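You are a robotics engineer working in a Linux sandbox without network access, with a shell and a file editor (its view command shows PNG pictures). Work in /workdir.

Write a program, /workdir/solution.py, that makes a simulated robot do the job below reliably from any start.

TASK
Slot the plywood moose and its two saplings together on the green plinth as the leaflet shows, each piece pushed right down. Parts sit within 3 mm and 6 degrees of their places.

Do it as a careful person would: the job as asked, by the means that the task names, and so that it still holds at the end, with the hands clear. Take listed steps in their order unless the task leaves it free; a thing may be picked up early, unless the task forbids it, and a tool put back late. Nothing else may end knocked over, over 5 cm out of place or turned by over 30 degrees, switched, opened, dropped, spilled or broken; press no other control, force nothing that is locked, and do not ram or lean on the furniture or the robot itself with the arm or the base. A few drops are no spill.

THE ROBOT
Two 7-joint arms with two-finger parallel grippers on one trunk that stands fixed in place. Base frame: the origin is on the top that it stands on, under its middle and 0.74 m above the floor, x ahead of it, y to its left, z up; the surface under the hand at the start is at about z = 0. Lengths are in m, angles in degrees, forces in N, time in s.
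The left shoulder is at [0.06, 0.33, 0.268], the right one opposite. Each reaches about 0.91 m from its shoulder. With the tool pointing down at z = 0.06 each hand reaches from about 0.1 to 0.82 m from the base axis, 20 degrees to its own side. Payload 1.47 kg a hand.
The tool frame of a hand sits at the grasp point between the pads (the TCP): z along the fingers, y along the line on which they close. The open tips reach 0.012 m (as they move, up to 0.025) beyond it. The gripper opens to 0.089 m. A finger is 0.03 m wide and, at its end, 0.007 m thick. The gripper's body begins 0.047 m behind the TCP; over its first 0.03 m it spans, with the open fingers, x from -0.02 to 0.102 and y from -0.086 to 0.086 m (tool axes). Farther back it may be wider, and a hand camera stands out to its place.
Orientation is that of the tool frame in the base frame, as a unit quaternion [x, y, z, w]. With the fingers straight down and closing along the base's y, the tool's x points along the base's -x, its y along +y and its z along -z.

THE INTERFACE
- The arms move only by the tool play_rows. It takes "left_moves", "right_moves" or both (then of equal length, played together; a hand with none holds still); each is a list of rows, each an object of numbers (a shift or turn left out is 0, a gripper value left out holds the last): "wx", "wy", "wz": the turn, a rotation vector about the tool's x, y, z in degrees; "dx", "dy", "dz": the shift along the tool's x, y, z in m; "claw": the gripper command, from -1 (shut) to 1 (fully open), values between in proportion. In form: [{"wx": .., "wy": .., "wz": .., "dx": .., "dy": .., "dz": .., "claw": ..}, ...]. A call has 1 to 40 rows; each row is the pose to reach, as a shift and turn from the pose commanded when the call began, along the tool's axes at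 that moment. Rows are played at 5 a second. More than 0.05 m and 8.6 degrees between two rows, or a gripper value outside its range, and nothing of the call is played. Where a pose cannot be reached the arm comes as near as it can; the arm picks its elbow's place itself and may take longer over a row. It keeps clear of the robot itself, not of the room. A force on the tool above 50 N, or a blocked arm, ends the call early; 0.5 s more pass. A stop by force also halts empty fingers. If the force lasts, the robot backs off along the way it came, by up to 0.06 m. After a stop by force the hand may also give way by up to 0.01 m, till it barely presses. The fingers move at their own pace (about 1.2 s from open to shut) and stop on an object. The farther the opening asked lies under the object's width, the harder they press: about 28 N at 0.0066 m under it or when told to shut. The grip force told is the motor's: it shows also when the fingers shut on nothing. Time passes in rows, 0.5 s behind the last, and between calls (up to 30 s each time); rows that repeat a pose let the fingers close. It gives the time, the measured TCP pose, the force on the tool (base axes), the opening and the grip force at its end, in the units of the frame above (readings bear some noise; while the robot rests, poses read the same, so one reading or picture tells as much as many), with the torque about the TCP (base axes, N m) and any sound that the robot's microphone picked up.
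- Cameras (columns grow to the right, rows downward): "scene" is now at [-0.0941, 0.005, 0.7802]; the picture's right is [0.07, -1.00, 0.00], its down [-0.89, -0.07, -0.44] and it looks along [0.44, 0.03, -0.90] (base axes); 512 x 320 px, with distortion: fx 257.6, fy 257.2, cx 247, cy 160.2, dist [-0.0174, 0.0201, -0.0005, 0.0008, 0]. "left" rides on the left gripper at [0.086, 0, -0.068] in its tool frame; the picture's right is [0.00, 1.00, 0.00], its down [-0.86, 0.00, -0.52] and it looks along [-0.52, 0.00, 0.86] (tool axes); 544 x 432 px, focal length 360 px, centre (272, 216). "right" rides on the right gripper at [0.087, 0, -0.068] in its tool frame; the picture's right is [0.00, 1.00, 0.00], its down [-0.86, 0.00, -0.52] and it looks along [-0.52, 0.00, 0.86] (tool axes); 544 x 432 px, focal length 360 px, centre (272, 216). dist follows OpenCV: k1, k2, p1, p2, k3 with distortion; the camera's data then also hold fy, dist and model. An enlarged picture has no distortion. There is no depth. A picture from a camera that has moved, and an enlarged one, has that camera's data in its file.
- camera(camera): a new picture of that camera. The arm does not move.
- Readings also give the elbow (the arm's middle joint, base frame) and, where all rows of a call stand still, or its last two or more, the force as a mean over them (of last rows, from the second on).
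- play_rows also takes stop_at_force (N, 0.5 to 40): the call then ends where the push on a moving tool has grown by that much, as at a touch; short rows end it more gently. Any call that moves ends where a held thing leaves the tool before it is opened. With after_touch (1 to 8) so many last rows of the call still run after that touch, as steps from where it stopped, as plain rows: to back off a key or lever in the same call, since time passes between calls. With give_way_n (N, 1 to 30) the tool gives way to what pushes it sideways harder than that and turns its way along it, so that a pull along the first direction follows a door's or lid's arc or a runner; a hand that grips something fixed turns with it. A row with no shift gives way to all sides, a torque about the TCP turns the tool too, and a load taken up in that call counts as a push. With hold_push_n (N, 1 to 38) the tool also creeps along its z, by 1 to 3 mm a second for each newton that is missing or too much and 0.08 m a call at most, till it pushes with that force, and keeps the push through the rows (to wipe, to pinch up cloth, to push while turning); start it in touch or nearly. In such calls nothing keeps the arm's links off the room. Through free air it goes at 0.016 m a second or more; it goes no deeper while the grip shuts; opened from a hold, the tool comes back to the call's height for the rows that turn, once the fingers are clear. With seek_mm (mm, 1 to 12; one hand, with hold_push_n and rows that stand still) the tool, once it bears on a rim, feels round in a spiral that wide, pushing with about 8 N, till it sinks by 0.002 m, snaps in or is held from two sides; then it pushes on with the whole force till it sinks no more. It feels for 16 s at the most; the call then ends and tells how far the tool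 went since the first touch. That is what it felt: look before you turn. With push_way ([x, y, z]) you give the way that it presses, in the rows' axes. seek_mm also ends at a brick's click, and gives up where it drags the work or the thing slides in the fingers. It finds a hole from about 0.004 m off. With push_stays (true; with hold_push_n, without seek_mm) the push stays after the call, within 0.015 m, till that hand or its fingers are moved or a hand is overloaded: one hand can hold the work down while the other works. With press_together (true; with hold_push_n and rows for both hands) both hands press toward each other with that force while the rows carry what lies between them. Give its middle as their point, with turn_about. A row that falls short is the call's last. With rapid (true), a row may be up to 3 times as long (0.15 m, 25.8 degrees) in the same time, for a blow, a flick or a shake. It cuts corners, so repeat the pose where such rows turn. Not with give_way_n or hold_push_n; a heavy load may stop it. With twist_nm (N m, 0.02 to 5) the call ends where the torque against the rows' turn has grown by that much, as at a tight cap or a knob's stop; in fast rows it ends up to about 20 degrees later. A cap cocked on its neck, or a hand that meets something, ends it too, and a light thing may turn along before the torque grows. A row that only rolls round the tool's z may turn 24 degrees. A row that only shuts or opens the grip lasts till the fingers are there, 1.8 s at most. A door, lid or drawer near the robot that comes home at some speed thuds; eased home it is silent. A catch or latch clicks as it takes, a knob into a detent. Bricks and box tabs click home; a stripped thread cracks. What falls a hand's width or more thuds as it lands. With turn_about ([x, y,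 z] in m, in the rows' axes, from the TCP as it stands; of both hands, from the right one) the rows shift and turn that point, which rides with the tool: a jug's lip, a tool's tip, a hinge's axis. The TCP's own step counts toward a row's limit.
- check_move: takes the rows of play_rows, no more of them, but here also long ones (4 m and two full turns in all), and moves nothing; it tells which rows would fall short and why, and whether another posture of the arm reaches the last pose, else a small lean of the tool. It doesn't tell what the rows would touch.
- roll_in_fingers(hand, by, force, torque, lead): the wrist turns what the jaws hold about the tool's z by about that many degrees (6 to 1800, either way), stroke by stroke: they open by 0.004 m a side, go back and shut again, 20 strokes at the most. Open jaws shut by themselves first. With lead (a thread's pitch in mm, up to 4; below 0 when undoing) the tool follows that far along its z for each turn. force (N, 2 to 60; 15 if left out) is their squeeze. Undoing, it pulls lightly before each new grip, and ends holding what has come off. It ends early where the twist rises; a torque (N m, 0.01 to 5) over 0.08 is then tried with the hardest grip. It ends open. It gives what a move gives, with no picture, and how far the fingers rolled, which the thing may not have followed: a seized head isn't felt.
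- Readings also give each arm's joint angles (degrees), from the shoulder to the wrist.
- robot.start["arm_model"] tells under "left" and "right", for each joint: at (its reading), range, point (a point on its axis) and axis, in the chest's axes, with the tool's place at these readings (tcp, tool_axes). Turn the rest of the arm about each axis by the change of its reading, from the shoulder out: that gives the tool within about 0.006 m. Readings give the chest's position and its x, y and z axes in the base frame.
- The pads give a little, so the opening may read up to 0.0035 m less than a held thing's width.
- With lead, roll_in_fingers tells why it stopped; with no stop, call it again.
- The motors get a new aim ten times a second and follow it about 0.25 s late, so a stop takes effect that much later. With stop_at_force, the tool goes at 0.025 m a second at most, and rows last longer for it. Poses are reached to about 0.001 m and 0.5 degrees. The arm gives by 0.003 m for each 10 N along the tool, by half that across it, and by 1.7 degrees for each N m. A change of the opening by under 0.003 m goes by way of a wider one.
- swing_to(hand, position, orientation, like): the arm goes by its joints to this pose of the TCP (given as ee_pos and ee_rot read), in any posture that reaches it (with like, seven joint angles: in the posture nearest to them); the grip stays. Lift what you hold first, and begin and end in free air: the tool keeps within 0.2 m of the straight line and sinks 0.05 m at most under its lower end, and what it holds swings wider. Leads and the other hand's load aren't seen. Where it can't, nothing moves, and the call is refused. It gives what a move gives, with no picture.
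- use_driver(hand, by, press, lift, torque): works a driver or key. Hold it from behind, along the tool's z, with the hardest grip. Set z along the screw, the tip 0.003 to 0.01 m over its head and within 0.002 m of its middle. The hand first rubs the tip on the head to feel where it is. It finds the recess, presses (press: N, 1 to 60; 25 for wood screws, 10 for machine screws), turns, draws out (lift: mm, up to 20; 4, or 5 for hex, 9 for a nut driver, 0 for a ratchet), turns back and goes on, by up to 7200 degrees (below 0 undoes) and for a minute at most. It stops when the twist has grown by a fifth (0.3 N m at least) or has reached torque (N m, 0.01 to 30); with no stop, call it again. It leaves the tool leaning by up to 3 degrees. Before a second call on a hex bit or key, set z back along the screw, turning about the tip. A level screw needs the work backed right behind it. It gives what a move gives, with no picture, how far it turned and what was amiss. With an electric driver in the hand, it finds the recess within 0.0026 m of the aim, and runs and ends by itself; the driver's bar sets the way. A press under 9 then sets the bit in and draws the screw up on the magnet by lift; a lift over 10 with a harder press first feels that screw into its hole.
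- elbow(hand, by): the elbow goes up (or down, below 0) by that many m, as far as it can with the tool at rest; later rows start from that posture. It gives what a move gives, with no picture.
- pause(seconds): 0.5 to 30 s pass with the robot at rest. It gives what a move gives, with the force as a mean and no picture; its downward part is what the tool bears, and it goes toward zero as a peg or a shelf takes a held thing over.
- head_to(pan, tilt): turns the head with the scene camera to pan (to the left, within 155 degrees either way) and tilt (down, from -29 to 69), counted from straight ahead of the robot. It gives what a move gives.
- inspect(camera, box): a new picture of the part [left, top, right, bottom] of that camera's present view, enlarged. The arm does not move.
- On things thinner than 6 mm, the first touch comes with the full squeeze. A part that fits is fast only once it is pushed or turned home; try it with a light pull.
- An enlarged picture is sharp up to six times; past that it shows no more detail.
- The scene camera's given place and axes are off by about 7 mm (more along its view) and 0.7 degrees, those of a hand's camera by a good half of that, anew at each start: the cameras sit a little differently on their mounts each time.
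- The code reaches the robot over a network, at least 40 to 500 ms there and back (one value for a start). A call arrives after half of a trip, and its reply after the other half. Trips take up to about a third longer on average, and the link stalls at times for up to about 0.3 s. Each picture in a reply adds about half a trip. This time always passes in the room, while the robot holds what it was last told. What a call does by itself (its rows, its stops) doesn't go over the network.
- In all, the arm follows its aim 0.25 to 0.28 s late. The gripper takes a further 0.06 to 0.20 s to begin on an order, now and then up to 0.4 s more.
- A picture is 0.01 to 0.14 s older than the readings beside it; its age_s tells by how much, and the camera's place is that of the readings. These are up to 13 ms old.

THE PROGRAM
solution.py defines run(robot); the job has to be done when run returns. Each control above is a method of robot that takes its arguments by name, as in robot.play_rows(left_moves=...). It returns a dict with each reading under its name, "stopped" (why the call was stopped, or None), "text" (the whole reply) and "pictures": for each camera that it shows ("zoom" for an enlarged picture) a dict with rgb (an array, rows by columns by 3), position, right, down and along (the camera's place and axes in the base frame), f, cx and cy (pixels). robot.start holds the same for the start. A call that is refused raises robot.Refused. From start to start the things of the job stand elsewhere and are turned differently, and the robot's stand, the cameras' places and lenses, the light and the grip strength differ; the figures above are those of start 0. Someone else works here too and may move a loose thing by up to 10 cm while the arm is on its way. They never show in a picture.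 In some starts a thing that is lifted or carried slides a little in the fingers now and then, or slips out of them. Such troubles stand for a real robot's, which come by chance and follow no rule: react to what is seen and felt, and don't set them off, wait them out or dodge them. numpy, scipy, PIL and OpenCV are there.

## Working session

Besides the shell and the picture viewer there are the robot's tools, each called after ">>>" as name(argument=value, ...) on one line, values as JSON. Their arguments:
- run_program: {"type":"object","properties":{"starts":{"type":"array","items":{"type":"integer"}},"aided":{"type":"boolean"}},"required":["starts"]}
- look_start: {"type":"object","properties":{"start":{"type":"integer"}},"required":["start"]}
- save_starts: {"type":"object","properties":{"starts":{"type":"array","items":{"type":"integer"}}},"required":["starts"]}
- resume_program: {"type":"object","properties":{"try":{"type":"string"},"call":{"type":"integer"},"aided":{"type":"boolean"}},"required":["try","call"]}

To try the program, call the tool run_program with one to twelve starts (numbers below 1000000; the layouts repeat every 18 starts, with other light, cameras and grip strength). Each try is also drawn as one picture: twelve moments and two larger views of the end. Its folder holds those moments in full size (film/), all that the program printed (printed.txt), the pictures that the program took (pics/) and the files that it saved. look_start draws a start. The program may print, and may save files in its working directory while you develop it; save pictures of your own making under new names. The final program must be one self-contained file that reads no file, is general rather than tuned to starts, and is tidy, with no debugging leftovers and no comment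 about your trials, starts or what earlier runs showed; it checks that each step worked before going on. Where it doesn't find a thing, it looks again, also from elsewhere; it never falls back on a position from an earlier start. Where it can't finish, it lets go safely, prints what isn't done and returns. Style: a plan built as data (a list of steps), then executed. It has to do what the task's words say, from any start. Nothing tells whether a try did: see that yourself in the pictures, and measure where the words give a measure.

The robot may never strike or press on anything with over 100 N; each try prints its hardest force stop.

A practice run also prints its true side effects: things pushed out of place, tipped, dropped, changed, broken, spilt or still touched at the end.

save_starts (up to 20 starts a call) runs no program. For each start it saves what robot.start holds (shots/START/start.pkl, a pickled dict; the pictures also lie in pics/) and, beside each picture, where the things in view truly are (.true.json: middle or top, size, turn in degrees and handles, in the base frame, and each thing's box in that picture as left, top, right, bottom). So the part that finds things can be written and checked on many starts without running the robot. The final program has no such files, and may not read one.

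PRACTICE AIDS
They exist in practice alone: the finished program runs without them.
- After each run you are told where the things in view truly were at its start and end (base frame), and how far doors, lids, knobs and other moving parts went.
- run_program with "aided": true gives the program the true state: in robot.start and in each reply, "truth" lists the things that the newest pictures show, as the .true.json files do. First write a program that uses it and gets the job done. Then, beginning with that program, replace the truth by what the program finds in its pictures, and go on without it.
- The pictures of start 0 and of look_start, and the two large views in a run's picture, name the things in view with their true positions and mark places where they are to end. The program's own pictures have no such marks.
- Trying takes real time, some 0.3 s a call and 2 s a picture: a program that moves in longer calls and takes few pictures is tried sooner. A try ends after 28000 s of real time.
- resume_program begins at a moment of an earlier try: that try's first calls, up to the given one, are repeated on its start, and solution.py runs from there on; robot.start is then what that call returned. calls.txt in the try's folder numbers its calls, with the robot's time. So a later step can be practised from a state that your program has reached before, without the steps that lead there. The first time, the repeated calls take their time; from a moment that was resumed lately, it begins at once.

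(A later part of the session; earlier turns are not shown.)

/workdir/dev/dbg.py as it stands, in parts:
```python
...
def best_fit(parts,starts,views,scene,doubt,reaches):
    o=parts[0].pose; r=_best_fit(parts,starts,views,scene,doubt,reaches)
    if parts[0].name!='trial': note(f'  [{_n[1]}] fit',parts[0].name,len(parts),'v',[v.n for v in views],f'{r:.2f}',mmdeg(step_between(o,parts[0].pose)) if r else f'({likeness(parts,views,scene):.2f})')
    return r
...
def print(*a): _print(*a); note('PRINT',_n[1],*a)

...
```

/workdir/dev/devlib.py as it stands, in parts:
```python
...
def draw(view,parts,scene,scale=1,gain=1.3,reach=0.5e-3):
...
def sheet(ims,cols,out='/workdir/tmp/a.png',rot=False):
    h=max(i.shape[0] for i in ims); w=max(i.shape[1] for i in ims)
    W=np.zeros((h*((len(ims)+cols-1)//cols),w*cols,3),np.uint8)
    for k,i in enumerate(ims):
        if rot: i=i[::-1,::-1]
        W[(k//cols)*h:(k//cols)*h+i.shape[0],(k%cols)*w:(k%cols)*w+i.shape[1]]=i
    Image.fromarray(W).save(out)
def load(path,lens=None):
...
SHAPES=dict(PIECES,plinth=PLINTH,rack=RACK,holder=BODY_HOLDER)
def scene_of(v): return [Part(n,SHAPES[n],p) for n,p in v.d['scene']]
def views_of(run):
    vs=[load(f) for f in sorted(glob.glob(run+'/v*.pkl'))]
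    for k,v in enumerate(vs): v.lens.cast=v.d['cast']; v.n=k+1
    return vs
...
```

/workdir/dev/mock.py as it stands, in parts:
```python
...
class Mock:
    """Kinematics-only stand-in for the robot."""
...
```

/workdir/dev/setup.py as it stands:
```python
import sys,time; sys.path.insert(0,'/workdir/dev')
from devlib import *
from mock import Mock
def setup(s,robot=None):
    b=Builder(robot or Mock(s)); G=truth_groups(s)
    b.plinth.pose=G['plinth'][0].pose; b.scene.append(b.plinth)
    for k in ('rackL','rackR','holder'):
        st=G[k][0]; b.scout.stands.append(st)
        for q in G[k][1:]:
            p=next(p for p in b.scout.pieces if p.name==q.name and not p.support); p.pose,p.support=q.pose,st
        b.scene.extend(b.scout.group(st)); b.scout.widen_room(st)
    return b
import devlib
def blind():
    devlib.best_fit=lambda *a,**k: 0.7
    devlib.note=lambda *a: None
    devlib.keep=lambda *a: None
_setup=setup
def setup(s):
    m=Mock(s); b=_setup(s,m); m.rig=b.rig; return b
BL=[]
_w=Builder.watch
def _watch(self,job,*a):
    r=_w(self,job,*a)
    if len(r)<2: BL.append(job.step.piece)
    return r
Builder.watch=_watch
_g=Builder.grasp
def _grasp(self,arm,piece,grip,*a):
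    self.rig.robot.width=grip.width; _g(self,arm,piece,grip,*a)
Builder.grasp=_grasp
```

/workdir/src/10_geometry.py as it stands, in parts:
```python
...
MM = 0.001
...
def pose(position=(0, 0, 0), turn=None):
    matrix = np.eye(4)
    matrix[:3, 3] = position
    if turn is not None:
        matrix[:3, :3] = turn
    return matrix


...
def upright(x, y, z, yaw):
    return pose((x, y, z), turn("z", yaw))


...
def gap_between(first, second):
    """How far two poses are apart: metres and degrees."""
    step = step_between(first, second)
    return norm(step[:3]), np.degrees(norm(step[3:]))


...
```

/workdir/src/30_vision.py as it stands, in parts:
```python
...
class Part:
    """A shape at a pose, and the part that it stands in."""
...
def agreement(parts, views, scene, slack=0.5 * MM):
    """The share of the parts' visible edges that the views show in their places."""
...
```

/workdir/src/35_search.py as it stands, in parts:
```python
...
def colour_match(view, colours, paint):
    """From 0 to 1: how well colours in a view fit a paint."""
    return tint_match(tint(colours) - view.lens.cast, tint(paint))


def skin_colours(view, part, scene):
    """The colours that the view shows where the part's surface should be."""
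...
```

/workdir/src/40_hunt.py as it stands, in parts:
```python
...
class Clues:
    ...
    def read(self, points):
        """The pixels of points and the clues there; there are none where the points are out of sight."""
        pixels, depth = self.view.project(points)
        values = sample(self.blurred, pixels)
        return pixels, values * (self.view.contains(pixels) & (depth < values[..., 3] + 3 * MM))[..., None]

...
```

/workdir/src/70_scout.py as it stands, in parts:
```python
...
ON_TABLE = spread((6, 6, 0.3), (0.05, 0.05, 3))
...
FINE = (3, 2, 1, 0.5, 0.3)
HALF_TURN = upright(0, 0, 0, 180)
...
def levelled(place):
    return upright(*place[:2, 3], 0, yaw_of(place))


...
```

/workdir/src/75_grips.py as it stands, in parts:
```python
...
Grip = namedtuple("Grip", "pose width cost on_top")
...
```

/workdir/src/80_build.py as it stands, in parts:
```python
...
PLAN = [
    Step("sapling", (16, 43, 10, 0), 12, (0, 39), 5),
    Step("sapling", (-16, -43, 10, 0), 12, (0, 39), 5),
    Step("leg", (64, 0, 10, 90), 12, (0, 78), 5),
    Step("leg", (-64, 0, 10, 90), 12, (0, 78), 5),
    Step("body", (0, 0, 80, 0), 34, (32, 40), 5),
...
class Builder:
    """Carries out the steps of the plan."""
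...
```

>>> run_program(starts=[1,2,4,5])

```text
start 1: the program ran to its end; ended at 819 s after 463 calls; force stops 0; side effects: none; picture: runs/017_start1/film.png
truly, at the start (base frame, m): oval plinth middle [0.267, 0.065, 0.011], turned 88.0 degrees; leg piece middle [0.197, 0.415, 0.064], turned -71.0 degrees; leg piece middle [0.234, 0.307, 0.064], turned -71.0 degrees; belly rib middle [0.208, 0.383, 0.046], turned -71.0 degrees; belly rib middle [0.244, 0.275, 0.046], turned -71.0 degrees; shoulder rib middle [0.22, 0.347, 0.055], turned -71.0 degrees; moose scarf middle [0.381, -0.147, 0.043], turned -83.0 degrees; antler piece middle [0.394, -0.26, 0.056], turned -83.0 degrees; moose muzzle middle [0.39, -0.222, 0.038], turned -83.0 degrees; fir sapling middle [0.377, -0.109, 0.044], turned -83.0 degrees; fir sapling middle [0.386, -0.185, 0.044], turned -83.0 degrees; moose body middle [0.402, 0.169, 0.055], turned -108.0 degrees; slotted holder middle [0.386, -0.185, 0.013], turned -83.0 degrees; leaflet middle [0.61, 0.031, 0.133], turned -88.0 degrees; narrow slotted holder middle [0.41, 0.194, 0.013], turned -108.0 degrees; slotted holder middle [0.22, 0.347, 0.013], turned -71.0 degrees
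truly, at the end (base frame, m): oval plinth middle [0.266, 0.065, 0.011], turned 88.0 degrees; leg piece middle [0.269, 0.129, 0.062], turned -92.0 degrees; leg piece middle [0.265, 0.001, 0.062], turned -92.0 degrees; belly rib middle [0.267, 0.064, 0.118], turned 88.0 degrees; belly rib middle [0.267, 0.097, 0.118], turned 88.0 degrees; shoulder rib middle [0.266, 0.033, 0.121], turned -92.0 degrees; moose scarf middle [0.264, -0.027, 0.141], turned -92.0 degrees; antler piece middle [0.263, -0.059, 0.176], turned -92.0 degrees; moose muzzle middle [0.262, -0.093, 0.144], turned -92.0 degrees; fir sapling middle [0.224, 0.082, 0.042], turned -2.0 degrees; fir sapling middle [0.309, 0.048, 0.042], turned 179.0 degrees; moose body middle [0.265, 0.018, 0.123], turned -92.0 degrees; road deck middle [0.34, -0.415, 0.007], turned 2.0 degrees; slotted holder middle [0.385, -0.183, 0.013], turned -83.0 degrees; bridge pier middle [0.375, -0.5, 0.023], turned -98.0 degrees; slotted holder middle [0.22, 0.347, 0.013], turned -71.0 degrees
sapling: the sapling slipped out of the fingers
sapling: the left arm was stopped on its way: stopped (right hand): the held thing left the tool; the commanded pose is now the measured one
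belly rib: the belly rib slipped out of the fingers
All pieces are in place.

start 2: the program ran to its end; ended at 976 s after 451 calls; force stops 0; side effects: none; picture: runs/017_start2/film.png
truly, at the start (base frame, m): oval plinth middle [0.178, 0.182, 0.011], turned -171.0 degrees; leg piece middle [0.277, 0.54, 0.064], turned -109.0 degrees; leg piece middle [0.241, 0.432, 0.064], turned -109.0 degrees; belly rib middle [0.267, 0.508, 0.046], turned -109.0 degrees; belly rib middle [0.23, 0.4, 0.046], turned -109.0 degrees; shoulder rib middle [0.254, 0.472, 0.055], turned -109.0 degrees; moose scarf middle [0.34, -0.08, 0.043], turned -108.0 degrees; antler piece middle [0.304, -0.188, 0.056], turned -108.0 degrees; moose muzzle middle [0.316, -0.152, 0.038], turned -108.0 degrees; fir sapling middle [0.351, -0.043, 0.044], turned -108.0 degrees; fir sapling middle [0.328, -0.116, 0.044], turned -108.0 degrees; moose body middle [0.388, 0.214, 0.055], turned -68.0 degrees; leaflet middle [0.584, 0.193, 0.133], turned -94.0 degrees; slotted holder middle [0.328, -0.116, 0.013], turned -108.0 degrees; narrow slotted holder middle [0.378, 0.238, 0.013], turned -68.0 degrees; slotted holder middle [0.254, 0.472, 0.013], turned -109.0 degrees
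truly, at the end (base frame, m): oval plinth middle [0.179, 0.185, 0.011], turned -172.0 degrees; leg piece middle [0.116, 0.175, 0.062], turned 8.0 degrees; leg piece middle [0.242, 0.194, 0.062], turned -172.0 degrees; belly rib middle [0.179, 0.185, 0.118], turned -172.0 degrees; belly rib middle [0.147, 0.18, 0.118], turned -172.0 degrees; shoulder rib middle [0.211, 0.189, 0.121], turned -172.0 degrees; moose scarf middle [0.27, 0.198, 0.141], turned -172.0 degrees; antler piece middle [0.301, 0.203, 0.176], turned 8.0 degrees; moose muzzle middle [0.335, 0.208, 0.144], turned 9.0 degrees; fir sapling middle [0.169, 0.14, 0.042], turned -82.0 degrees; fir sapling middle [0.189, 0.229, 0.042], turned -82.0 degrees; moose body middle [0.225, 0.191, 0.123], turned 8.0 degrees; bridge pier middle [0.265, -0.4, 0.023], turned -84.0 degrees; road deck middle [0.34, -0.315, 0.007], turned 2.0 degrees; slotted holder middle [0.254, 0.472, 0.013], turned -109.0 degrees; bridge pier middle [0.375, -0.4, 0.023], turned -98.0 degrees
sapling: the sapling is not seen in its seat
All pieces are in place.

start 4: the program ran to its end; ended at 895 s after 506 calls; force stops 0; side effects: none; picture: runs/017_start4/film.png
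truly, at the start (base frame, m): oval plinth middle [0.147, -0.115, 0.011], turned 85.0 degrees; leg piece middle [0.289, 0.189, 0.064], turned -79.0 degrees; leg piece middle [0.31, 0.077, 0.064], turned -79.0 degrees; belly rib middle [0.295, 0.156, 0.046], turned -79.0 degrees; belly rib middle [0.317, 0.044, 0.046], turned -79.0 degrees; shoulder rib middle [0.302, 0.119, 0.055], turned -79.0 degrees; moose scarf middle [0.336, -0.352, 0.043], turned -102.0 degrees; antler piece middle [0.313, -0.464, 0.056], turned -102.0 degrees; moose muzzle middle [0.321, -0.427, 0.038], turned -102.0 degrees; fir sapling middle [0.344, -0.315, 0.044], turned -102.0 degrees; fir sapling middle [0.329, -0.39, 0.044], turned -102.0 degrees; moose body middle [0.342, -0.134, 0.055], turned -106.0 degrees; leaflet middle [0.541, -0.193, 0.133], turned -85.0 degrees; slotted holder middle [0.329, -0.39, 0.013], turned -102.0 degrees; narrow slotted holder middle [0.349, -0.109, 0.013], turned -106.0 degrees; road deck middle [0.29, -0.615, 0.007], turned 2.0 degrees
truly, at the end (base frame, m): oval plinth middle [0.147, -0.114, 0.011], turned 85.0 degrees; leg piece middle [0.141, -0.178, 0.062], turned -95.0 degrees; leg piece middle [0.153, -0.051, 0.062], turned -95.0 degrees; belly rib middle [0.147, -0.114, 0.118], turned -95.0 degrees; belly rib middle [0.144, -0.146, 0.118], turned -95.0 degrees; shoulder rib middle [0.15, -0.083, 0.121], turned -95.0 degrees; moose scarf middle [0.155, -0.023, 0.141], turned -95.0 degrees; antler piece middle [0.158, 0.009, 0.176], turned -95.0 degrees; moose muzzle middle [0.162, 0.043, 0.144], turned 86.0 degrees; fir sapling middle [0.188, -0.134, 0.042], turned 175.0 degrees; fir sapling middle [0.106, -0.094, 0.042], turned -5.0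 degrees; moose body middle [0.151, -0.068, 0.123], turned 85.0 degrees; road deck middle [0.29, -0.615, 0.007], turned 2.0 degrees; bridge pier middle [0.215, -0.7, 0.023], turned -84.0 degrees
muzzle: the muzzle slipped out of the fingers
All pieces are in place.

start 5: the program ran to its end; ended at 668 s after 384 calls; force stops 0; side effects: none; picture: runs/017_start5/film.png
truly, at the start (base frame, m): oval plinth middle [0.27, -0.008, 0.011], turned -68.0 degrees; leg piece middle [0.26, 0.349, 0.064], turned -120.0 degrees; leg piece middle [0.203, 0.25, 0.064], turned -120.0 degrees; belly rib middle [0.243, 0.319, 0.046], turned -120.0 degrees; belly rib middle [0.186, 0.22, 0.046], turned -120.0 degrees; shoulder rib middle [0.224, 0.286, 0.055], turned -120.0 degrees; moose scarf middle [0.254, -0.287, 0.043], turned -65.0 degrees; antler piece middle [0.302, -0.39, 0.056], turned -65.0 degrees; moose muzzle middle [0.286, -0.356, 0.038], turned -65.0 degrees; fir sapling middle [0.238, -0.252, 0.044], turned -65.0 degrees; fir sapling middle [0.27, -0.321, 0.044], turned -65.0 degrees; moose body middle [0.418, -0.024, 0.055], turned -92.0 degrees; narrow slotted holder middle [0.419, 0.003, 0.013], turned -92.0 degrees; leaflet middle [0.585, -0.04, 0.133], turned -90.0 degrees; slotted holder middle [0.27, -0.321, 0.013], turned -65.0 degrees; road deck middle [0.34, -0.515, 0.007], turned 2.0 degrees
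truly, at the end (base frame, m): oval plinth middle [0.269, -0.009, 0.011], turned -68.0 degrees; leg piece middle [0.245, 0.05, 0.062], turned 112.0 degrees; leg piece middle [0.293, -0.068, 0.062], turned -68.0 degrees; belly rib middle [0.27, -0.009, 0.118], turned 112.0 degrees; belly rib middle [0.258, 0.021, 0.118], turned 112.0 degrees; shoulder rib middle [0.281, -0.039, 0.121], turned -68.0 degrees; moose scarf middle [0.304, -0.094, 0.141], turned -68.0 degrees; antler piece middle [0.316, -0.124, 0.176], turned -68.0 degrees; moose muzzle middle [0.329, -0.155, 0.144], turned -68.0 degrees; fir sapling middle [0.223, -0.01, 0.042], turned 22.0 degrees; fir sapling middle [0.315, -0.008, 0.042], turned 22.0 degrees; moose body middle [0.287, -0.052, 0.123], turned -68.0 degrees; slotted holder middle [0.225, 0.287, 0.013], turned -120.0 degrees
All pieces are in place.
```

```bash
cd /workdir; cat > dev/lg.sh <<'P'
#!/bin/bash
# lg.sh run from-pattern [lines]
grep -v ' swing ' runs/$1/log.txt | grep -v ELBOW | grep -A${3:-40} -m1 -- "$2" | cut -c1-190
P
chmod +x dev/lg.sh; dev/lg.sh 017_start1 RAISED 34; echo ......; dev/lg.sh 017_start1 'FIND belly' 26;  echo ......; dev/lg.sh 017_start4 'FIND' 26; echo .....; grep -v ' swing ' runs/017_start2/log.txt | grep -B16 -A12 -m1 PRINT | cut -c1-170
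```

```text
  [59] RAISED swing_to the sapling slipped out of the fingers
PRINT 59 sapling: the sapling slipped out of the fingers
FIND sapling 59
PRINT 60 sapling: the left arm was stopped on its way: stopped (right hand): the held thing left the tool; the commanded pose is now the measured one
FIND sapling 60
  [73] fit sapling 1 v [19, 20, 21, 22] 0.30 [ -8.4 240.4  30.9 -98.   79.9  57.5]
  [85] fit sapling 1 v [23, 24, 25, 26] 0.79 [ 5.1 -0.3  1.2  0.1 -6.2  2.5]
  found [0.296 0.317 0.015] normal [-0.988 -0.153 -0.006] []
FETCH sapling [85] t=143
  [88] fit sapling 1 v [27] 0.93 [-0.1 -0.6  0.3 -0.1  0.1  0.4]
  [90] fit sapling 1 v [28] 0.88 [ 0.2 -0.1  0.3  0.   0.1  0.1]
  grasp left w6 c1.4 top=False tips=[-0.395  0.     8.766] z=[0.64 0.   0.77] toolz [-0.08  0.48 -0.87] open 13
  gap 6.1000000000000005 [-0.1  0.   0.1 -0.2 -0.1 -0.2] [-0.2 -0.1  0. ]
HAND_OVER sapling [94] t=170
  [100] fit sapling 1 v [29, 30] 0.63 [ 0.3 -1.  -2.8 -0.3 -0.9 -0.1]
  [103] fit sapling 1 v [31, 32] 0.63 [ 0.1  0.6  0.4  0.1  0.6 -0.1]
  grasp right w6 c0.0 top=True tips=[ 0.  0. 39.] z=[-0. -0. -1.] toolz [ 0.04  0.79 -0.61] open 20
  gap 6.0 [-0.3 -0.1  0.  -0.1 -0.1  0.1] [ 0.1 -0.5  0.2]
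PLACE sapling [107] t=191
  [113] fit plinth 1 v [33, 34] 0.78 [ 0.1 -0.1  0.2  0.  -0.1 -0.1]
  [113] fit sapling 1 v [33, 34] 0.67 [-1.  -0.6  1.4  0.2  0.3  0. ]
  measured 2 slide [-1.  -0.6  1.4  0.2  0.3  0. ] seat [ -1.2  -0.5 121.3   0.2   0.6   0.1] F [-0.4  0.7  0.6]
  [117] fit plinth 1 v [35, 36] 0.66 [-1.1 -0.1 -0.  -0.   0.   0.5]
  [117] fit sapling 1 v [35, 36] 0.58 [ 0.2  0.2 -0.2  0.   0.2 -0. ]
  measured 2 slide [-0.8 -0.4  1.2  0.2  0.5 -0. ] seat [ 1.2 -0.1 15.6 -0.   0.2 -0.4] F [-0.8 -0.9 -0.3]
     ['stop_at_force'] stopped in row 7 (right h [-0.   0.1 11.2  0.1 -0.  -0.1] [ 1.2 -0.3  0. ]
     ['hold_push_n', 'seek_mm'] stopped in row 5 (right h [ 1.2 -0.  -0.3  0.2 -0.2  0.3] [ 0.  -0.8  1.5]
     ['stop_at_force']  [ 1.1  0.1 -0.3  0.2 -0.2  0.3] [-0.7  0.   1.1]
     ['hold_push_n', 'push_way']  [ 1.   0.2 -0.3  0.2 -0.2  0.3] [-2.3 -2.6  5.6]
  [123] fit plinth 1 v [37, 38] 0.69 [ 1.7 -0.1 -0.1 -0.  -0.  -0.6]
  [123] fit sapling 1 v [37, 38] 0.66 [ 0.3 -0.1 -0.3 -0.  -0.4  0. ]
  measured 2 slide [-0.5 -0.5  1.   0.2  0.   0. ] seat [-0.8  0.4 -0.4  0.2 -0.6  0.9] F [-2.3 -2.6  5.6]
  [128] fit plinth 2 v [39, 40] 0.73 [-0.7  0.3  0.2  0.  -0.1  0.2]
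  [128] fit sapling 1 v [39, 40] 0.84 [ 0.9 -1.  -0.1 -0.8  0.3  0.1]
  CHECK sapling [ 0.1 -0.6 -0.5 -0.6 -0.3  1. ]
......
FIND belly rib 282
  [294] fit belly rib 1 v [93, 94, 95, 96] 0.43 [ 0.3  4.4 14.   1.9  6.6 21.5]
  [306] fit belly rib 1 v [97, 98, 99, 100] 0.62 [ 4.8 -3.9 -1.2 -3.  -8.2 -2. ]
  found [0.213 0.385 0.046] normal [-0.332  0.943 -0.   ] []
FETCH belly rib [306] t=527
  [309] fit belly rib 1 v [101] 0.97 [-0.2  0.4 -0.   0.1 -0.1 -0.8]
  [311] fit belly rib 1 v [102] 0.98 [ 0.  -0.6  0.1  0.1  0.1  0.1]
  grasp left w6 c2.4 top=True tips=[ 0.  0. 57.] z=[-0.41 -0.   -0.91] toolz [-0.35 -0.12 -0.93] open 20
  gap 6.0 [-0.2 -0.5  0.   0.   0.  -0.1] [0.2 0.7 0.8]
PLACE belly rib [315] t=555
  [320] fit plinth 7 v [103, 104] 0.62 [-0.1 -0.1  0.2  0.   0.  -0.1]
  [320] fit belly rib 1 v [103, 104] 0.75 [-1.5 -0.5 -0.1  0.1  2.4 -0. ]
  measured 2 slide [-1.5 -0.5 -0.1  0.1  2.4 -0. ] seat [ -1.6  -0.4 111.4   0.    2.4   0.1] F [0.1 0.2 0. ]
  [324] fit plinth 7 v [105, 106] 0.69 [-0.1  0.2 -0.  -0.  -0.1  0. ]
  [324] fit belly rib 1 v [105, 106] 0.79 [ 0.1 -0.2  0.4  0.1 -0.1  0.1]
  measured 2 slide [-1.4 -0.6  0.2  0.2  2.3  0. ] seat [-0.3  1.1 55.7  0.   0.1 -0.2] F [ 0.2  0.7 -0.1]
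     ['stop_at_force']  [-0.   0.2 45.1  0.   0.1 -0.2] [ 1.2 -0.3 -1. ]
     ['stop_at_force']  [-0.3  0.4  0.2  0.   0.1 -0.2] [ 0.1 -0.3  0.8]
     ['hold_push_n', 'push_way']  [-0.5  1.   0.2  0.   0.1 -0.2] [-0.5  0.2  5.2]
  [329] fit plinth 7 v [107, 108] 0.60 [ 0.5  0.2  0.4  0.1  0.  -0.1]
  [329] fit belly rib 1 v [107, 108] 0.69 [ 0.3  0.2 -0.1 -0.1 -0.1  0.1]
  measured 2 slide [-1.1 -0.5  0.1  0.1  2.1  0.1] seat [-0.   0.7 -0.3 -0.  -0.1 -0. ] F [-0.5  0.2  5.2]
  [334] fit plinth 8 v [109, 110] 0.63 [-0.4 -0.2 -0.4 -0.1 -0.1  0. ]
  [334] fit belly rib 1 v [109, 110] 0.84 [-0.2 -0.3  0.2 -0.3 -0.  -0.1]
  CHECK belly rib [-0.3  0.4 -0.1 -0.3 -0.1 -0.1]
FETCH shoulder rib [334] t=583
  [337] fit rack 2 v [111] 0.87 [ 0.7  0.4 -0.1 -0.   0.  -0. ]
......
FIND muzzle 331
  [343] fit muzzle 1 v [111, 112, 113, 114] 0.00 (0.02)
  [355] fit muzzle 1 v [115, 116, 117, 118] 0.39 [ -21.  -199.9   30.2   90.8   -8.7   -4.3]
  [367] fit muzzle 1 v [119, 120, 121, 122] 0.65 [-3.5 -1.6  0.  -1.6 -1.6 -2.5]
  found [ 0.331 -0.425  0.029] normal [-0.002  0.007  1.   ] []
FETCH muzzle [367] t=632
  [370] fit muzzle 1 v [123] 0.77 [-0.3  0.3 -0.5  0.8 -0.3  0. ]
  [372] fit muzzle 1 v [124] 0.80 [-0.2  0.5  0.1  0.2  0.1 -0.1]
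  grasp right w36 c2.2 top=False tips=[ 0.    -1.8   20.622] z=[-0. -1.  0.] toolz [ 0.    0.01 -1.  ] open 50
  gap 35.7 [ 0.1 -0.2 -0.5 -0.1 -0.3 -0. ] [ 0.5  0.  -0.5]
HAND_OVER muzzle [376] t=661
  [381] fit muzzle 1 v [125, 126] 0.60 [-0.5 -1.6 -4.  -2.1  0.6  0.6]
  [386] fit muzzle 1 v [127, 128] 0.82 [-0.1  0.1 -0.2 -0.8 -0.6  0.6]
  [391] fit muzzle 1 v [129, 130] 0.63 [ 0.3 -0.1  0.4  0.8 -0.1 -1.7]
  [394] fit muzzle 1 v [131, 132] 0.59 [ 0.1  0.1  0.1 -0.8 -0.6 -0.3]
  grasp left w52 c1.4 top=False tips=[ 0.054 12.    26.   ] z=[0. 1. 0.] toolz [-0.23 -0.91  0.34] open 65
  gap 51.9 [ 0.5  0.2 -1.  -0.1  0.   0.1] [-0.9  0.5  1. ]
HAND_OVER muzzle [398] t=700
  [399] RAISED swing_to swing_to was refused: it found no way there; nothing moved
  [400] RAISED swing_to swing_to was refused: it found no way there; nothing moved
  [401] RAISED swing_to swing_to was refused: it found no way there; nothing moved
  [404] RAISED swing_to swing_to was refused: it found no way there; nothing moved
  [406] RAISED swing_to swing_to was refused: it found no way there; nothing moved
  [410] fit muzzle 1 v [133, 134] 0.58 [ 1.4  1.4  0.2 -0.3  0.8  0.9]
  [415] fit muzzle 1 v [135, 136] 0.71 [-0.9 -1.  -0.5  0.2 -0.2  0.6]
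  [420] fit muzzle 1 v [137, 138] 0.58 [ 1.   0.8  0.5 -0.2  0.1 -0.6]
  [425] fit muzzle 1 v [139, 140] 0.71 [-1.5 -1.1 -0.4 -0.1 -0.   0.9]
.....
  [102] fit plinth 2 v [32, 33] 0.69 [ 0.4  0.5  0.1  0.   0.  -0.1]
  [102] fit sapling 1 v [32, 33] 0.49 [ 0.7  0.3 -0.7 -0.1  0.4  0. ]
  measured 2 slide [ 0.7  0.3 -0.7 -0.1  0.4  0. ] seat [  0.2   1.8 120.3  -0.1   0.4   0.1] F [-0.1  0.3  0.4]
  [106] fit plinth 2 v [34, 35] 0.69 [ 0.2  0.5  0.2 -0.1 -0.   0.4]
  [106] fit sapling 1 v [34, 35] 0.48 [-0.5 -0.2 -0.2  0.  -0.   0. ]
  measured 2 slide [ 0.2  0.1 -0.9 -0.1  0.3  0. ] seat [ 0.2  0.1 15.4 -0.3 -0.1 -0.4] F [-0.2 -0.1 -0.4]
     ['stop_at_force'] stopped in row 9 (right h [-0.5 -0.7 11.2  0.2  0.2  0.1] [-0.4  1.1  1. ]
     ['hold_push_n', 'seek_mm'] stopped in row 5 (right h [ 4.1 -1.7 -1.1  0.9 -1.  -0.4] [ 0.3 -0.2  1.7]
     ['stop_at_force']  [ 3.9 -1.6 -1.   1.  -0.9 -0.3] [ 0.4 -1.   0.9]
     ['hold_push_n', 'push_way']  [ 4.  -1.8 -1.2  1.  -1.  -0.3] [-1.2 -2.5  5. ]
  [112] fit plinth 2 v [36, 37] 0.65 [ 0.5  1.5 -0.3  0.   0.  -0.1]
  [112] fit sapling 1 v [36, 37] 0.37 [-5.   0.   1.7  0.   6.9  0. ]
  measured 2 slide [-4.8  0.1  0.8 -0.1  7.2  0. ] seat [-0.6 -0.3  0.8  1.   5.9 -0.1] F [-1.2 -2.5  5. ]
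  [117] fit plinth 3 v [38, 39] 0.64 [-0.  -0.2  0.   0.  -0.  -0.3]
  [117] fit sapling 1 v [38, 39] 0.69 [-0.3 -0.  -0.2 -0.1  0.  -0.6]
  CHECK sapling [-0.9 -0.3  0.6  0.8  5.9 -0.7]
PRINT 117 sapling: the sapling is not seen in its seat
FIND sapling 117
  [124] RAISED swing_to swing_to was refused: it found no way there; nothing moved
  [134] fit sapling 1 v [40, 41, 42, 43] 0.41 [ 2.3 -2.1  5.9 -1.1 -5.   5.2]
  [146] fit sapling 1 v [44, 45, 46, 47] 0.77 [   0.7    1.3    5.6    0.6    0.  -176.9]
  found [0.167 0.139 0.043] normal [ 0.143 -0.989  0.028] []
FETCH sapling [146] t=314
  [149] fit sapling 1 v [48] 0.93 [-0.  -0.6 -0.   0.2  0.1  0.2]
  [151] fit sapling 1 v [49] 0.85 [ 0.2 -0.2 -0.  -0.   0.2  0.1]
  grasp left w6 c0.0 top=True tips=[ 0.  0. 39.] z=[-0. -0. -1.] toolz [ 0.1  -0.02 -0.99] open 20
  [152] ELBOW left [ 32. -64.  41. 174.  36.  64.  46.] [ 50. -45.  25. 180.  19.  40.  62.]
  gap 6.1000000000000005 [-0.4  0.2 -0.   0.  -0.1  0.1] [-0.4 -0.5 -0.4]
     ['stop_at_force']  [-0.5  0.5 52.2  1.9  5.3  0.1] [-0.7 -1.2 -0.2]
```

```bash
cd /workdir; grep -A48 -m1 'HAND_OVER muzzle \[398' runs/017_start4/log.txt | cut -c1-170; for s in 1 2 4 5; do echo == $s; grep -c 'RAISED swing' runs/017_start$s/log.txt; grep -A60 REVIEW runs/017_start$s/log.txt | grep -E 'CHECK' | cut -c9-80 | tr '\n' ';' | sed 's/  */ /g'; echo; grep -E ' fit ' runs/017_start$s/log.txt | awk '{for(i=1;i<=NF;i++) if($i ~ /^[01]\.[0-9][0-9]$/){ if($i<0.45) print; break}}' | cut -c1-100; done
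```

```text
HAND_OVER muzzle [398] t=700
  [399] RAISED swing_to swing_to was refused: it found no way there; nothing moved
  [400] RAISED swing_to swing_to was refused: it found no way there; nothing moved
  [401] RAISED swing_to swing_to was refused: it found no way there; nothing moved
  [402] t=707/965 swing left [0.3  0.   0.32] [ 10. -40.  19. 155.  86.  64.  72.] off 2.0 
  [404] RAISED swing_to swing_to was refused: it found no way there; nothing moved
  [405] t=712/970 swing right [ 0.283 -0.1    0.248] [ -4. -32.   3. 169.  81.  86. -58.] off 1.0 
  [406] RAISED swing_to swing_to was refused: it found no way there; nothing moved
  [407] t=714/973 swing right [ 0.213 -0.075  0.252] [  0.  -1.   0. 167.  79. 111. -55.] off 6.0 
  [408] t=715/974 swing right [ 0.295 -0.111  0.268] [  8.   7. -18. 163.  86. 118. -79.] off 3.0 
  [410] fit muzzle 1 v [133, 134] 0.58 [ 1.4  1.4  0.2 -0.3  0.8  0.9]
  [411] t=718/979 swing left [0.3  0.   0.32] [ 10. -40.  18. 155.  87.  64.  81.] off 2.0 
  [413] t=724/985 swing right [ 0.295 -0.113  0.269] [  6.   6. -16. 163.  86. 118. 110.] off 4.0 
  [415] fit muzzle 1 v [135, 136] 0.71 [-0.9 -1.  -0.5  0.2 -0.2  0.6]
  [416] t=726/990 swing left [0.3  0.   0.32] [ 10. -40.  18. 155.  87.  64.  76.] off 2.0 
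  [418] t=732/995 swing right [ 0.294 -0.121  0.263] [  7.   9. -18. 162.  84. 120. -77.] off 2.0 
  [420] fit muzzle 1 v [137, 138] 0.58 [ 1.   0.8  0.5 -0.2  0.1 -0.6]
  [421] t=734/1000 swing left [ 0.3  -0.    0.32] [ 10. -40.  18. 155.  87.  64.  82.] off 2.0 
  [423] t=740/1006 swing right [ 0.295 -0.122  0.265] [  6.   8. -18. 162.  84. 119. 109.] off 2.0 
  [425] fit muzzle 1 v [139, 140] 0.71 [-1.5 -1.1 -0.4 -0.1 -0.   0.9]
  [428] fit muzzle 1 v [141, 142] 0.68 [ 0.2 -0.  -0.2 -0.2 -0.1 -0.3]
  grasp right w36 c2.2 top=False tips=[ 0.    -1.8   20.622] z=[-0. -1.  0.] toolz [0.01 0.9  0.44] open 50
  gap 36.2 [-0.2  0.1 -0.3 -0.1  0.1  0. ] [ 0.  -1.3  1.8]
  [432] ELBOW left [ 10. -40.  18. 155.  87.  64.  81.] [  6. -47.   5. 156.  73.  75.  85.]
HAND_OVER muzzle [432] t=752
  [433] t=756/1031 swing right [0.24 0.   0.27] [ 35. -29.  -0. 149.  59.  65. 108.] off 0.0 
  [435] t=761/1036 swing left [0.284 0.119 0.346] [-19. -33.  18. 136.  54. 105.   7.] off 3.0 
  [437] fit muzzle 1 v [143, 144] 0.83 [-0.6  0.8 -2.1  0.5  0.1  1.2]
  [440] fit muzzle 1 v [145, 146] 0.85 [ 0.   0.8 -0.6  0.4 -0.1  0.5]
  grasp left w6 c0.0 top=True tips=[ 0.  0. 42.] z=[-0. -0. -1.] toolz [-0.35 -0.72 -0.6 ] open 20
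  gap 6.5 [-0.2  0.2 -0.4  0.1 -0.   0.6] [-0.3  0.7 -0.4]
PLACE muzzle [444] t=773
  [445] t=774/1055 swing left [0.161 0.043 0.269] [ 17. -48.  40. 139.  28.  82.  38.] off 1.0 
  [446] t=776/1057 swing right [ 0.196 -0.085  0.305] [ 42. -53.   2. 150.  24.  72. 112.] off 3.0 
  [449] fit plinth 10 v [147, 148] 0.60 [ 0.7 -1.6  0.2 -0.  -0.   0. ]
  [449] fit muzzle 1 v [147, 148] 0.69 [ 1.8 -0.1  0.7  0.   0.2  0. ]
  measured 2 slide [ 1.8 -0.1  0.7  0.   0.2  0. ] seat [ 3.1  0.4 84.8  0.  -0.  -0.1] F [-0.1 -0.3  0.1]
  [453] fit plinth 10 v [149, 150] 0.56 [-0.1 -0.9 -0.2 -0.   0.   0.3]
  [453] fit muzzle 1 v [149, 150] 0.70 [-0.   0.  -0.2 -0.  -0.   0. ]
  measured 2 slide [ 1.7 -0.1  0.5  0.   0.2  0. ] seat [-1.3 -0.2 41.6 -0.  -0.  -0.4] F [ 0.1 -0.1  0.4]
     ['stop_at_force']  [ 0.  -1.1 31.6 -0.  -0.   0.1] [-0.1  0.3 -1. ]
     ['stop_at_force']  [ 0.2 -0.5 -0.8 -0.  -0.   0.1] [-0.8 -0.7  0. ]
  [457] fit plinth 10 v [151, 152] 0.82 [ 0.1  2.5 -0.5 -0.   0.  -1.4]
  [457] fit muzzle 1 v [151, 152] 0.72 [-0.5 -0.3 -0.3  0.1  0.2  0. ]
  measured 2 slide [ 1.3 -0.5  0.2  0.1  0.4  0.1] seat [ 1.1 -0.7 -0.6  0.   0.2  1.5] F [-0.8 -0.7  0. ]
  [462] fit plinth 11 v [153, 154] 0.57 [-0.5 -0.6 -0.7  0.  -0.   0.6]
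  [462] fit muzzle 1 v [153, 154] 0.77 [-0.3  0.3  0.6  0.4  0.2  0.5]
  CHECK muzzle [ 0.8 -0.4  0.   0.4  0.3  2. ]
FETCH antlers [462] t=796
== 1
1
sapling [-0.2 0.3 0.2 0.3 0.2 0.2];sapling [ 0.1 -0.3 0.1 -0.1 -0.1 -0.3];leg [-0.1 0.2 -0.3 -0.2 -0.1 0.3];leg [ 0.4 0.5 -0.2 0. -0. 0.3];body [ 0.4 -0.1 -0.3 0.1 0.1 -0. ];belly rib [-0.2 -0.2 -0.2 0.2 0. 0.3];belly rib [-0.2 0.6 -0.1 -0.2 -0.2 0.5];shoulder rib [-0.7 0. -0.2 -0.4 0. 0.3];scarf [ 0.2 0.4 0.1 -0.2 -1.4 1. ];muzzle [-0.4 0.4 1.5 0.2 0.1 1.3];antlers [ 0.5 -0.2 -0.2 -0.8 -0.3 0.4];
  [37] fit holder 1 v [1] 0.37 [1.9 0.9 0.  0.  0.  1. ]
  [43] fit holder 1 v [13, 14] 0.35 [-1.4  1.5  0.   0.  -0.   1.1]
  [49] fit rack 1 v [15, 16] 0.38 [-0.2  5.3 -0.1  0.   0.  -1. ]
  [73] fit sapling 1 v [19, 20, 21, 22] 0.30 [ -8.4 240.4  30.9 -98.   79.9  57.5]
  [294] fit belly rib 1 v [93, 94, 95, 96] 0.43 [ 0.3  4.4 14.   1.9  6.6 21.5]
  [349] fit shoulder rib 1 v [113, 114] 0.43 [-1.2 -0.5 -7.4  0.1 -0.2  0.2]
== 2
1
sapling [-1.1 0.6 -0.2 0.8 -0.1 -0.7];sapling [ 0. -0. -0. -0. 0.4 -0.7];leg [-0.6 -0.3 -0.1 -0.3 0.1 -0.1];leg [ 0.8 -0.7 -0.5 -0.5 -0.5 -0.6];body [ 0.3 -0.2 0.1 -0. 0.1 0. ];belly rib [-0.1 -0.1 0.2 0.1 -0.4 -0.6];belly rib [ 0.2 -0.3 0. 0.1 -0.4 -0.4];shoulder rib [-0.2 -0.1 0.1 0.2 -0.1 -0.5];scarf [-0. -0.1 -0.2 -0. -0.1 -0.3];muzzle [-0.4 0.8 -0.4 0.9 0.9 -0.2];antlers [ 0.3 0.1 0. -0. 0. -0.5];
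  [37] fit holder 1 v [1] 0.00 (0.16)
  [37] fit holder 1 v [1] 0.00 (0.14)
  [37] fit holder 1 v [1] 0.00 (0.11)
  [37] fit holder 1 v [1] 0.00 (0.18)
  [37] fit rack 1 v [2] 0.27 [ 0.9  0.6  0.   0.  -0.   0.3]
  [43] fit holder 1 v [13, 14] 0.00 (0.10)
  [43] fit holder 1 v [13, 14] 0.00 (0.08)
  [43] fit holder 1 v [13, 14] 0.00 (0.08)
  [43] fit holder 1 v [2] 0.34 [-1.   0.9 -0.  -0.  -0.   1.2]
  [49] fit holder 1 v [15, 16] 0.27 [-0.4  2.9 -0.1 -0.   0.   2. ]
  [55] fit rack 1 v [18] 0.44 [-0.3  0.3  0.   0.  -0.   0.8]
  [58] fit rack 1 v [19] 0.40 [-1.   0.6  0.1 -0.  -0.   0.7]
  [83] fit sapling 1 v [26, 27] 0.43 [ 0.   0.   0.9  0.1 -0.5 -0. ]
  [112] fit sapling 1 v [36, 37] 0.37 [-5.   0.   1.7  0.   6.9  0. ]
  [134] fit sapling 1 v [40, 41, 42, 43] 0.41 [ 2.3 -2.1  5.9 -1.1 -5.   5.2]
  [170] fit plinth 2 v [54, 55] 0.41 [-0.1  0.5 -0.1 -0.   0.  -0.1]
  [449] fit leg 1 v [148, 149, 150, 151] 0.44 [-0.5  0.3 -0.2  0.1 -0.  -0.2]
  [449] fit leg 1 v [148, 149, 150, 151] 0.44 [ 0.4 -0.5 -0.7 -0.1 -0.8 -1.1]
== 4
8
sapling [-0.1 0.1 -0.5 -0. 0.1 0.1];sapling [ 0.4 0. 0.1 0.2 -0.7 -0.8];leg [-0.2 0.4 0.3 0.1 0.3 -1.4];leg [-0.1 0.1 -0.4 -0.3 0. -1.1];body [ 0.3 0. -0.1 0.2 -0.2 -0. ];belly rib [-0.3 0.2 -0.2 -0.2 -0.1 -1.1];belly rib [ 0.1 0.1 0.1 0.1 -0.2 -0.9];shoulder rib [-0.4 0.4 0.2 -0. 0.5 -0.9];scarf [ 0.3 -0.4 0.1 -0.2 -0.5 0.2];muzzle [ 0.3 0.2 0.1 0. 0.5 -1.9];antlers [ 0.3 -0.4 -0. 0.1 0.1 -0. ];
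  [34] fit rack 1 v [1] 0.41 [-0.2 -0.8 -0.  -0.  -0.   0.9]
  [40] fit rack 1 v [11, 12] 0.44 [-1.1 -0.7 -0.2  0.   0.   1. ]
  [46] fit rack 1 v [13, 14] 0.39 [ 0.9  1.1 -0.1  0.  -0.   0. ]
  [52] fit holder 1 v [15, 16] 0.41 [-0.8  0.9 -0.  -0.  -0.   0.9]
  [157] fit plinth 4 v [49, 50] 0.42 [ 0.6  2.5 -0.3 -0.1  0.   0.2]
  [172] fit plinth 5 v [55, 56] 0.40 [-0.1 -0.6  0.1 -0.  -0.  -0.6]
  [254] fit plinth 7 v [83, 84] 0.41 [ 0.3  0.8 -0.4  0.  -0.  -0.3]
  [254] fit belly rib 1 v [83, 84] 0.41 [ 0.6 -0.2  0.  -0.1 -0.2 -0.1]
  [258] fit plinth 7 v [85, 86] 0.38 [ 0.9 -0.6  0.3 -0.   0.   0.1]
  [258] fit belly rib 1 v [85, 86] 0.43 [-0.1  0.   0.   0.1  0.   0.1]
  [263] fit plinth 8 v [87, 88] 0.44 [-1.2 -0.2 -0.1  0.   0.  -0.1]
  [278] fit plinth 8 v [91, 92] 0.44 [ 0.2 -0.8  0.2 -0.1  0.   0.1]
  [320] fit plinth 10 v [107, 108] 0.43 [-0.5 -1.2 -0.3  0.1  0.   0.5]
  [325] fit muzzle 1 v [110] 0.42 [-0.1  0.4  0.  -0.5  0.  -0.5]
  [343] fit muzzle 1 v [111, 112, 113, 114] 0.00 (0.02)
  [355] fit muzzle 1 v [115, 116, 117, 118] 0.39 [ -21.  -199.9   30.2   90.8   -8.7   -4.3]
  [477] fit plinth 11 v [157, 158] 0.40 [ 0.1  0.   1.2  0.  -0.  -0. ]
  [477] fit antlers 1 v [157, 158] 0.29 [-1.2 -0.3 -1.2  0.2  0.5  0.1]
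  [481] fit plinth 11 v [159, 160] 0.39 [ 0.2 -0.  -0.4  0.   0.   0. ]
  [485] fit plinth 11 v [161, 162] 0.37 [-0.9  0.4  0.2  0.   0.  -0.2]
  [504] fit plinth 12 v [165, 166, 167, 168] 0.39 [-0.7  0.9  0.3 -0.2  0.3  0.1]
  [504] fit plinth 12 v [165, 166, 167, 168] 0.39 [-0.1  0.   0.1  0.   0.   0.1]
  [504] fit plinth 12 v [165, 166, 167, 168] 0.39 [-0.1 -0.   0.1 -0.  -0.   0.1]
  [504] fit plinth 12 v [165, 166, 167, 168] 0.39 [-0.   0.   0.   0.  -0.   0.1]
  [504] fit plinth 12 v [165, 166, 167, 168] 0.41 [ 0.1 -0.  -0.  -0.   0.  -0. ]
  [504] fit leg 1 v [165, 166, 167, 168] 0.41 [-1.2 -0.6  0.4 -0.7 -0.6 -0.9]
  [504] fit plinth 12 v [165, 166, 167, 168] 0.44 [-0.  0. -0. -0.  0. -0.]
  [504] fit plinth 12 v [165, 166, 167, 168] 0.44 [-0.  0. -0.  0.  0.  0.]
== 5
0
sapling [ 0.1 -0.3 0. -0.6 0.2 -0.3];sapling [ 0.1 -0.1 0.1 0.2 -0.8 -0.4];leg [-0.4 0.1 -0. 0.2 0.1 -0.2];leg [ 0.1 0.3 0.1 0.3 -0.1 -0.8];body [ 0. 0. -0.3 -0.5 -0. 0.1];belly rib [ 0.5 -0.1 -0.2 -0.1 0.2 -0. ];belly rib [ 0.7 -0.1 0. -0.1 -0.2 -0.2];shoulder rib [-0.5 -0.2 0.2 -0.1 0.3 -0.1];scarf [-0.4 -0.6 -0.3 -0.6 -0.2 -0.6];muzzle [-0.6 -0.3 0.1 0.1 0.5 -0.6];antlers [-0.3 0.3 0.1 0.2 -0. 0.5];
  [43] fit holder 1 v [13, 14] 0.00 (0.20)
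  [43] fit holder 1 v [13, 14] 0.00 (0.12)
  [43] fit holder 1 v [13, 14] 0.00 (0.14)
  [43] fit holder 1 v [1] 0.37 [-0.5 -1.  -0.   0.  -0.  -1. ]
  [49] fit holder 1 v [15, 16] 0.25 [-0.2  0.7  0.   0.  -0.  -0.1]
  [55] fit rack 1 v [17, 18] 0.34 [ 0.4 -0.8  0.4 -0.  -0.   0.4]
  [108] fit sapling 1 v [35, 36] 0.40 [-0.1  0.1  0.7 -0.1  0.1 -0. ]
  [317] fit muzzle 1 v [109] 0.42 [-1.2  0.3  0.  -0.2  0.  -0.4]
```

```bash
cd /workdir; cat >> dev/setup.py <<'P'
def restore(run,call):
    d=pickle.load(open(f'/workdir/runs/{run}/state{call:03d}.pkl','rb')); m=Mock(0); m.start.update(d['start']); m.start.update(d['reply']); m.state=dict(m.start)
    b=Builder(m); m.rig=b.rig; ns=len(d['parts'])-12
    b.scout.stands=[Part(n,SHAPES[n],p) for n,p,_,_ in d['parts'][1:1+ns]]
    parts=[b.plinth]+b.scout.stands+b.scout.pieces
    for q,(n,p,s,i) in zip(parts,d['parts']):
        q.pose,q.support=p,None if s is None else parts[s]
        if i: b.scene.append(q)
    b.rig.width,b.rig.front=d['width'],d['front']
    for n,(c,cast,aim,h,g) in d['arms'].items():
        a=b.rig.arms[n]; a.lens.correction,a.lens.cast,a.aim,a.held,a.grip=c,cast,aim,None if h is None else parts[h],Grip(*g) if g else None
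    return b
P
cat > tmp/s1.py <<'P'
import sys; sys.path.insert(0,'dev')
from setup import *
vs=views_of('runs/017_start4')
ims=[]
for n in (157,158,161,162):
    v=vs[n-1]; sc=scene_of(v); g=[p for p in sc if p.name not in('rack','holder')]
    ims.append(draw(v,g,sc)); print(n,v.rgb.shape,[(p.name[:4],round(agreement([p],[v],sc),2),round(float(np.mean(np.r_[0.5,colour_match(v,skin_colours(v,p,sc),p.shape.colour)])),2)) for p in g])
sheet(ims,2)
P
python3 tmp/s1.py
```

```text
157 (432, 544, 3) [('plin', 0.36, 0.87), ('sapl', 0.0, 0.5), ('sapl', 0.68, 0.89), ('scar', 0.91, 0.87), ('antl', 0.56, 0.5), ('leg', 0.31, 0.68), ('leg', 0.09, 0.16), ('bell', 0.49, 0.48), ('bell', 0.9, 0.42), ('shou', 0.8, 0.64), ('body', 0.72, 0.64), ('muzz', 0.75, 0.96)]
158 (432, 544, 3) [('plin', 0.36, 0.92), ('sapl', 0.0, 0.5), ('sapl', 0.29, 0.96), ('scar', 0.38, 0.78), ('antl', 0.21, 0.64), ('leg', 0.12, 0.78), ('leg', 0.29, 0.43), ('bell', 0.36, 0.55), ('bell', 0.56, 0.62), ('shou', 0.5, 0.63), ('body', 0.48, 0.65), ('muzz', 0.12, 0.9)]
161 (432, 544, 3) [('plin', 0.51, 0.86), ('sapl', 0.0, 0.5), ('sapl', 0.67, 0.86), ('scar', 0.5, 0.78), ('antl', 0.63, 0.46), ('leg', 0.42, 0.73), ('leg', 0.0, 0.13), ('bell', 0.0, 0.49), ('bell', 0.49, 0.22), ('shou', 0.57, 0.53), ('body', 0.54, 0.55), ('muzz', 0.2, 0.94)]
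162 (432, 544, 3) [('plin', 0.25, 0.82), ('sapl', 0.0, 0.5), ('sapl', 0.31, 0.95), ('scar', 0.38, 0.55), ('antl', 0.75, 0.83), ('leg', 0.26, 0.77), ('leg', 0.0, 0.13), ('bell', 0.16, 0.62), ('bell', 0.14, 0.76), ('shou', 0.13, 0.62), ('body', 0.58, 0.65), ('muzz', 0.36, 0.84)]
```

View /workdir/tmp/a.png

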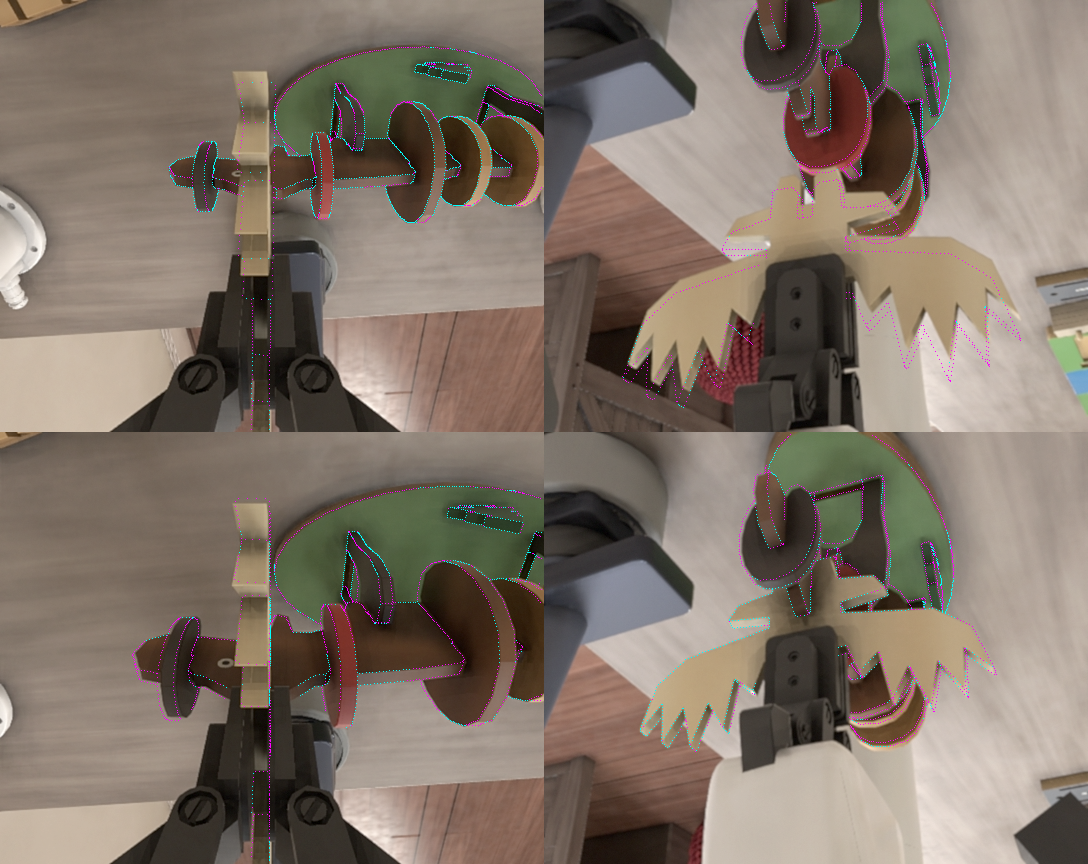

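```bash
cd /workdir; dev/lg.sh 017_start4 'PLACE antlers' 12; cat > tmp/s2.py <<'P'
import sys,re; sys.path.insert(0,'dev')
from setup import *
def snap(sc):
    pl=sc[0]; g=[pl]
    for p in sc[1:]:
        for st in PLAN:
            if st.piece==p.name:
                for w in (np.eye(4),HALF_TURN):
                    seat=pl.pose@upright(*np.array(st.seat[:3])*MM,st.seat[3])@w
                    d,a=gap_between(seat,p.pose)
                    if d<0.004 and a<8 and p not in g: p.seat=seat; g.append(p)
    return g
for s in map(int,sys.argv[1:]):
    run=f'runs/017_start{s}'; vs=views_of(run); out=[]
    for m in re.finditer(r'fit plinth (\d+) v \[([\d, ]+)\] ([\d.]+)',open(run+'/log.txt').read()):
        V=[vs[int(k)-1] for k in m[2].split(',')]
        if int(m[1])<3 or len(V)!=2: continue
        sc=scene_of(V[0]); g=snap(sc)
        for p in g[1:]: p.pose=p.seat
        r=best_fit(g,[levelled(g[0].pose)],V,sc,ON_TABLE,FINE); out.append((int(m[1]),float(m[3]),r,agreement(g,V,sc),agreement(g,V,sc,0.8e-3)))
    out=np.array(out); print(s,'old/snap/agree/agree.8 mean',out[:,1:].mean(0),'min',out[:,1:].min(0))
P
python3 tmp/s2.py 1 2 4 5
```

```text
PLACE antlers [471] t=816
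  [477] fit plinth 11 v [157, 158] 0.40 [ 0.1  0.   1.2  0.  -0.  -0. ]
  [477] fit antlers 1 v [157, 158] 0.29 [-1.2 -0.3 -1.2  0.2  0.5  0.1]
  measured 2 slide [-1.2 -0.3 -1.2  0.2  0.5  0.1] seat [-1.  -0.4 67.7  0.3  0.5  0.1] F [0.4 0.7 0.7]
  [481] fit plinth 11 v [159, 160] 0.39 [ 0.2 -0.  -0.4  0.   0.   0. ]
  [481] fit antlers 1 v [159, 160] 0.62 [ 0.2  0.  -4.5 -0.1 -0.7  0.4]
  measured 2 slide [-1.1 -0.3 -5.7  0.1 -0.2  0.5] seat [ 0.9  1.2 34.  -0.2 -0.6  0.6] F [0.2 0.3 0.2]
     ['stop_at_force']  [ 0.5  0.4 27.   0.2 -0.2  0. ] [ 0.4 -0.9 -0.3]
     ['stop_at_force']  [ 0.5  0.6  0.7  0.2 -0.2  0. ] [-0.8  1.   0.9]
  [485] fit plinth 11 v [161, 162] 0.37 [-0.9  0.4  0.2  0.   0.  -0.2]
  [485] fit antlers 1 v [161, 162] 0.58 [ 0.4 -0.  -0.  -0.  -0.   0.1]
  measured 2 slide [-0.6 -0.3 -5.7  0.  -0.3  0.5] seat [ 1.  -0.2  0.5  0.1 -0.2  0.3] F [-0.8  1.   0.9]
  [490] fit plinth 12 v [163, 164] 0.47 [ 0.7 -0.3  0.2  0.1 -0.2  0.2]
1 old/snap/agree/agree.8 mean [0.627 0.639 0.819 0.928] min [0.49  0.484 0.658 0.772]
2 old/snap/agree/agree.8 mean [0.637 0.657 0.84  0.94 ] min [0.46  0.509 0.629 0.805]
4 old/snap/agree/agree.8 mean [0.502 0.55  0.736 0.876] min [0.37  0.403 0.51  0.747]
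5 old/snap/agree/agree.8 mean [0.638 0.647 0.854 0.948] min [0.48  0.524 0.728 0.877]
```

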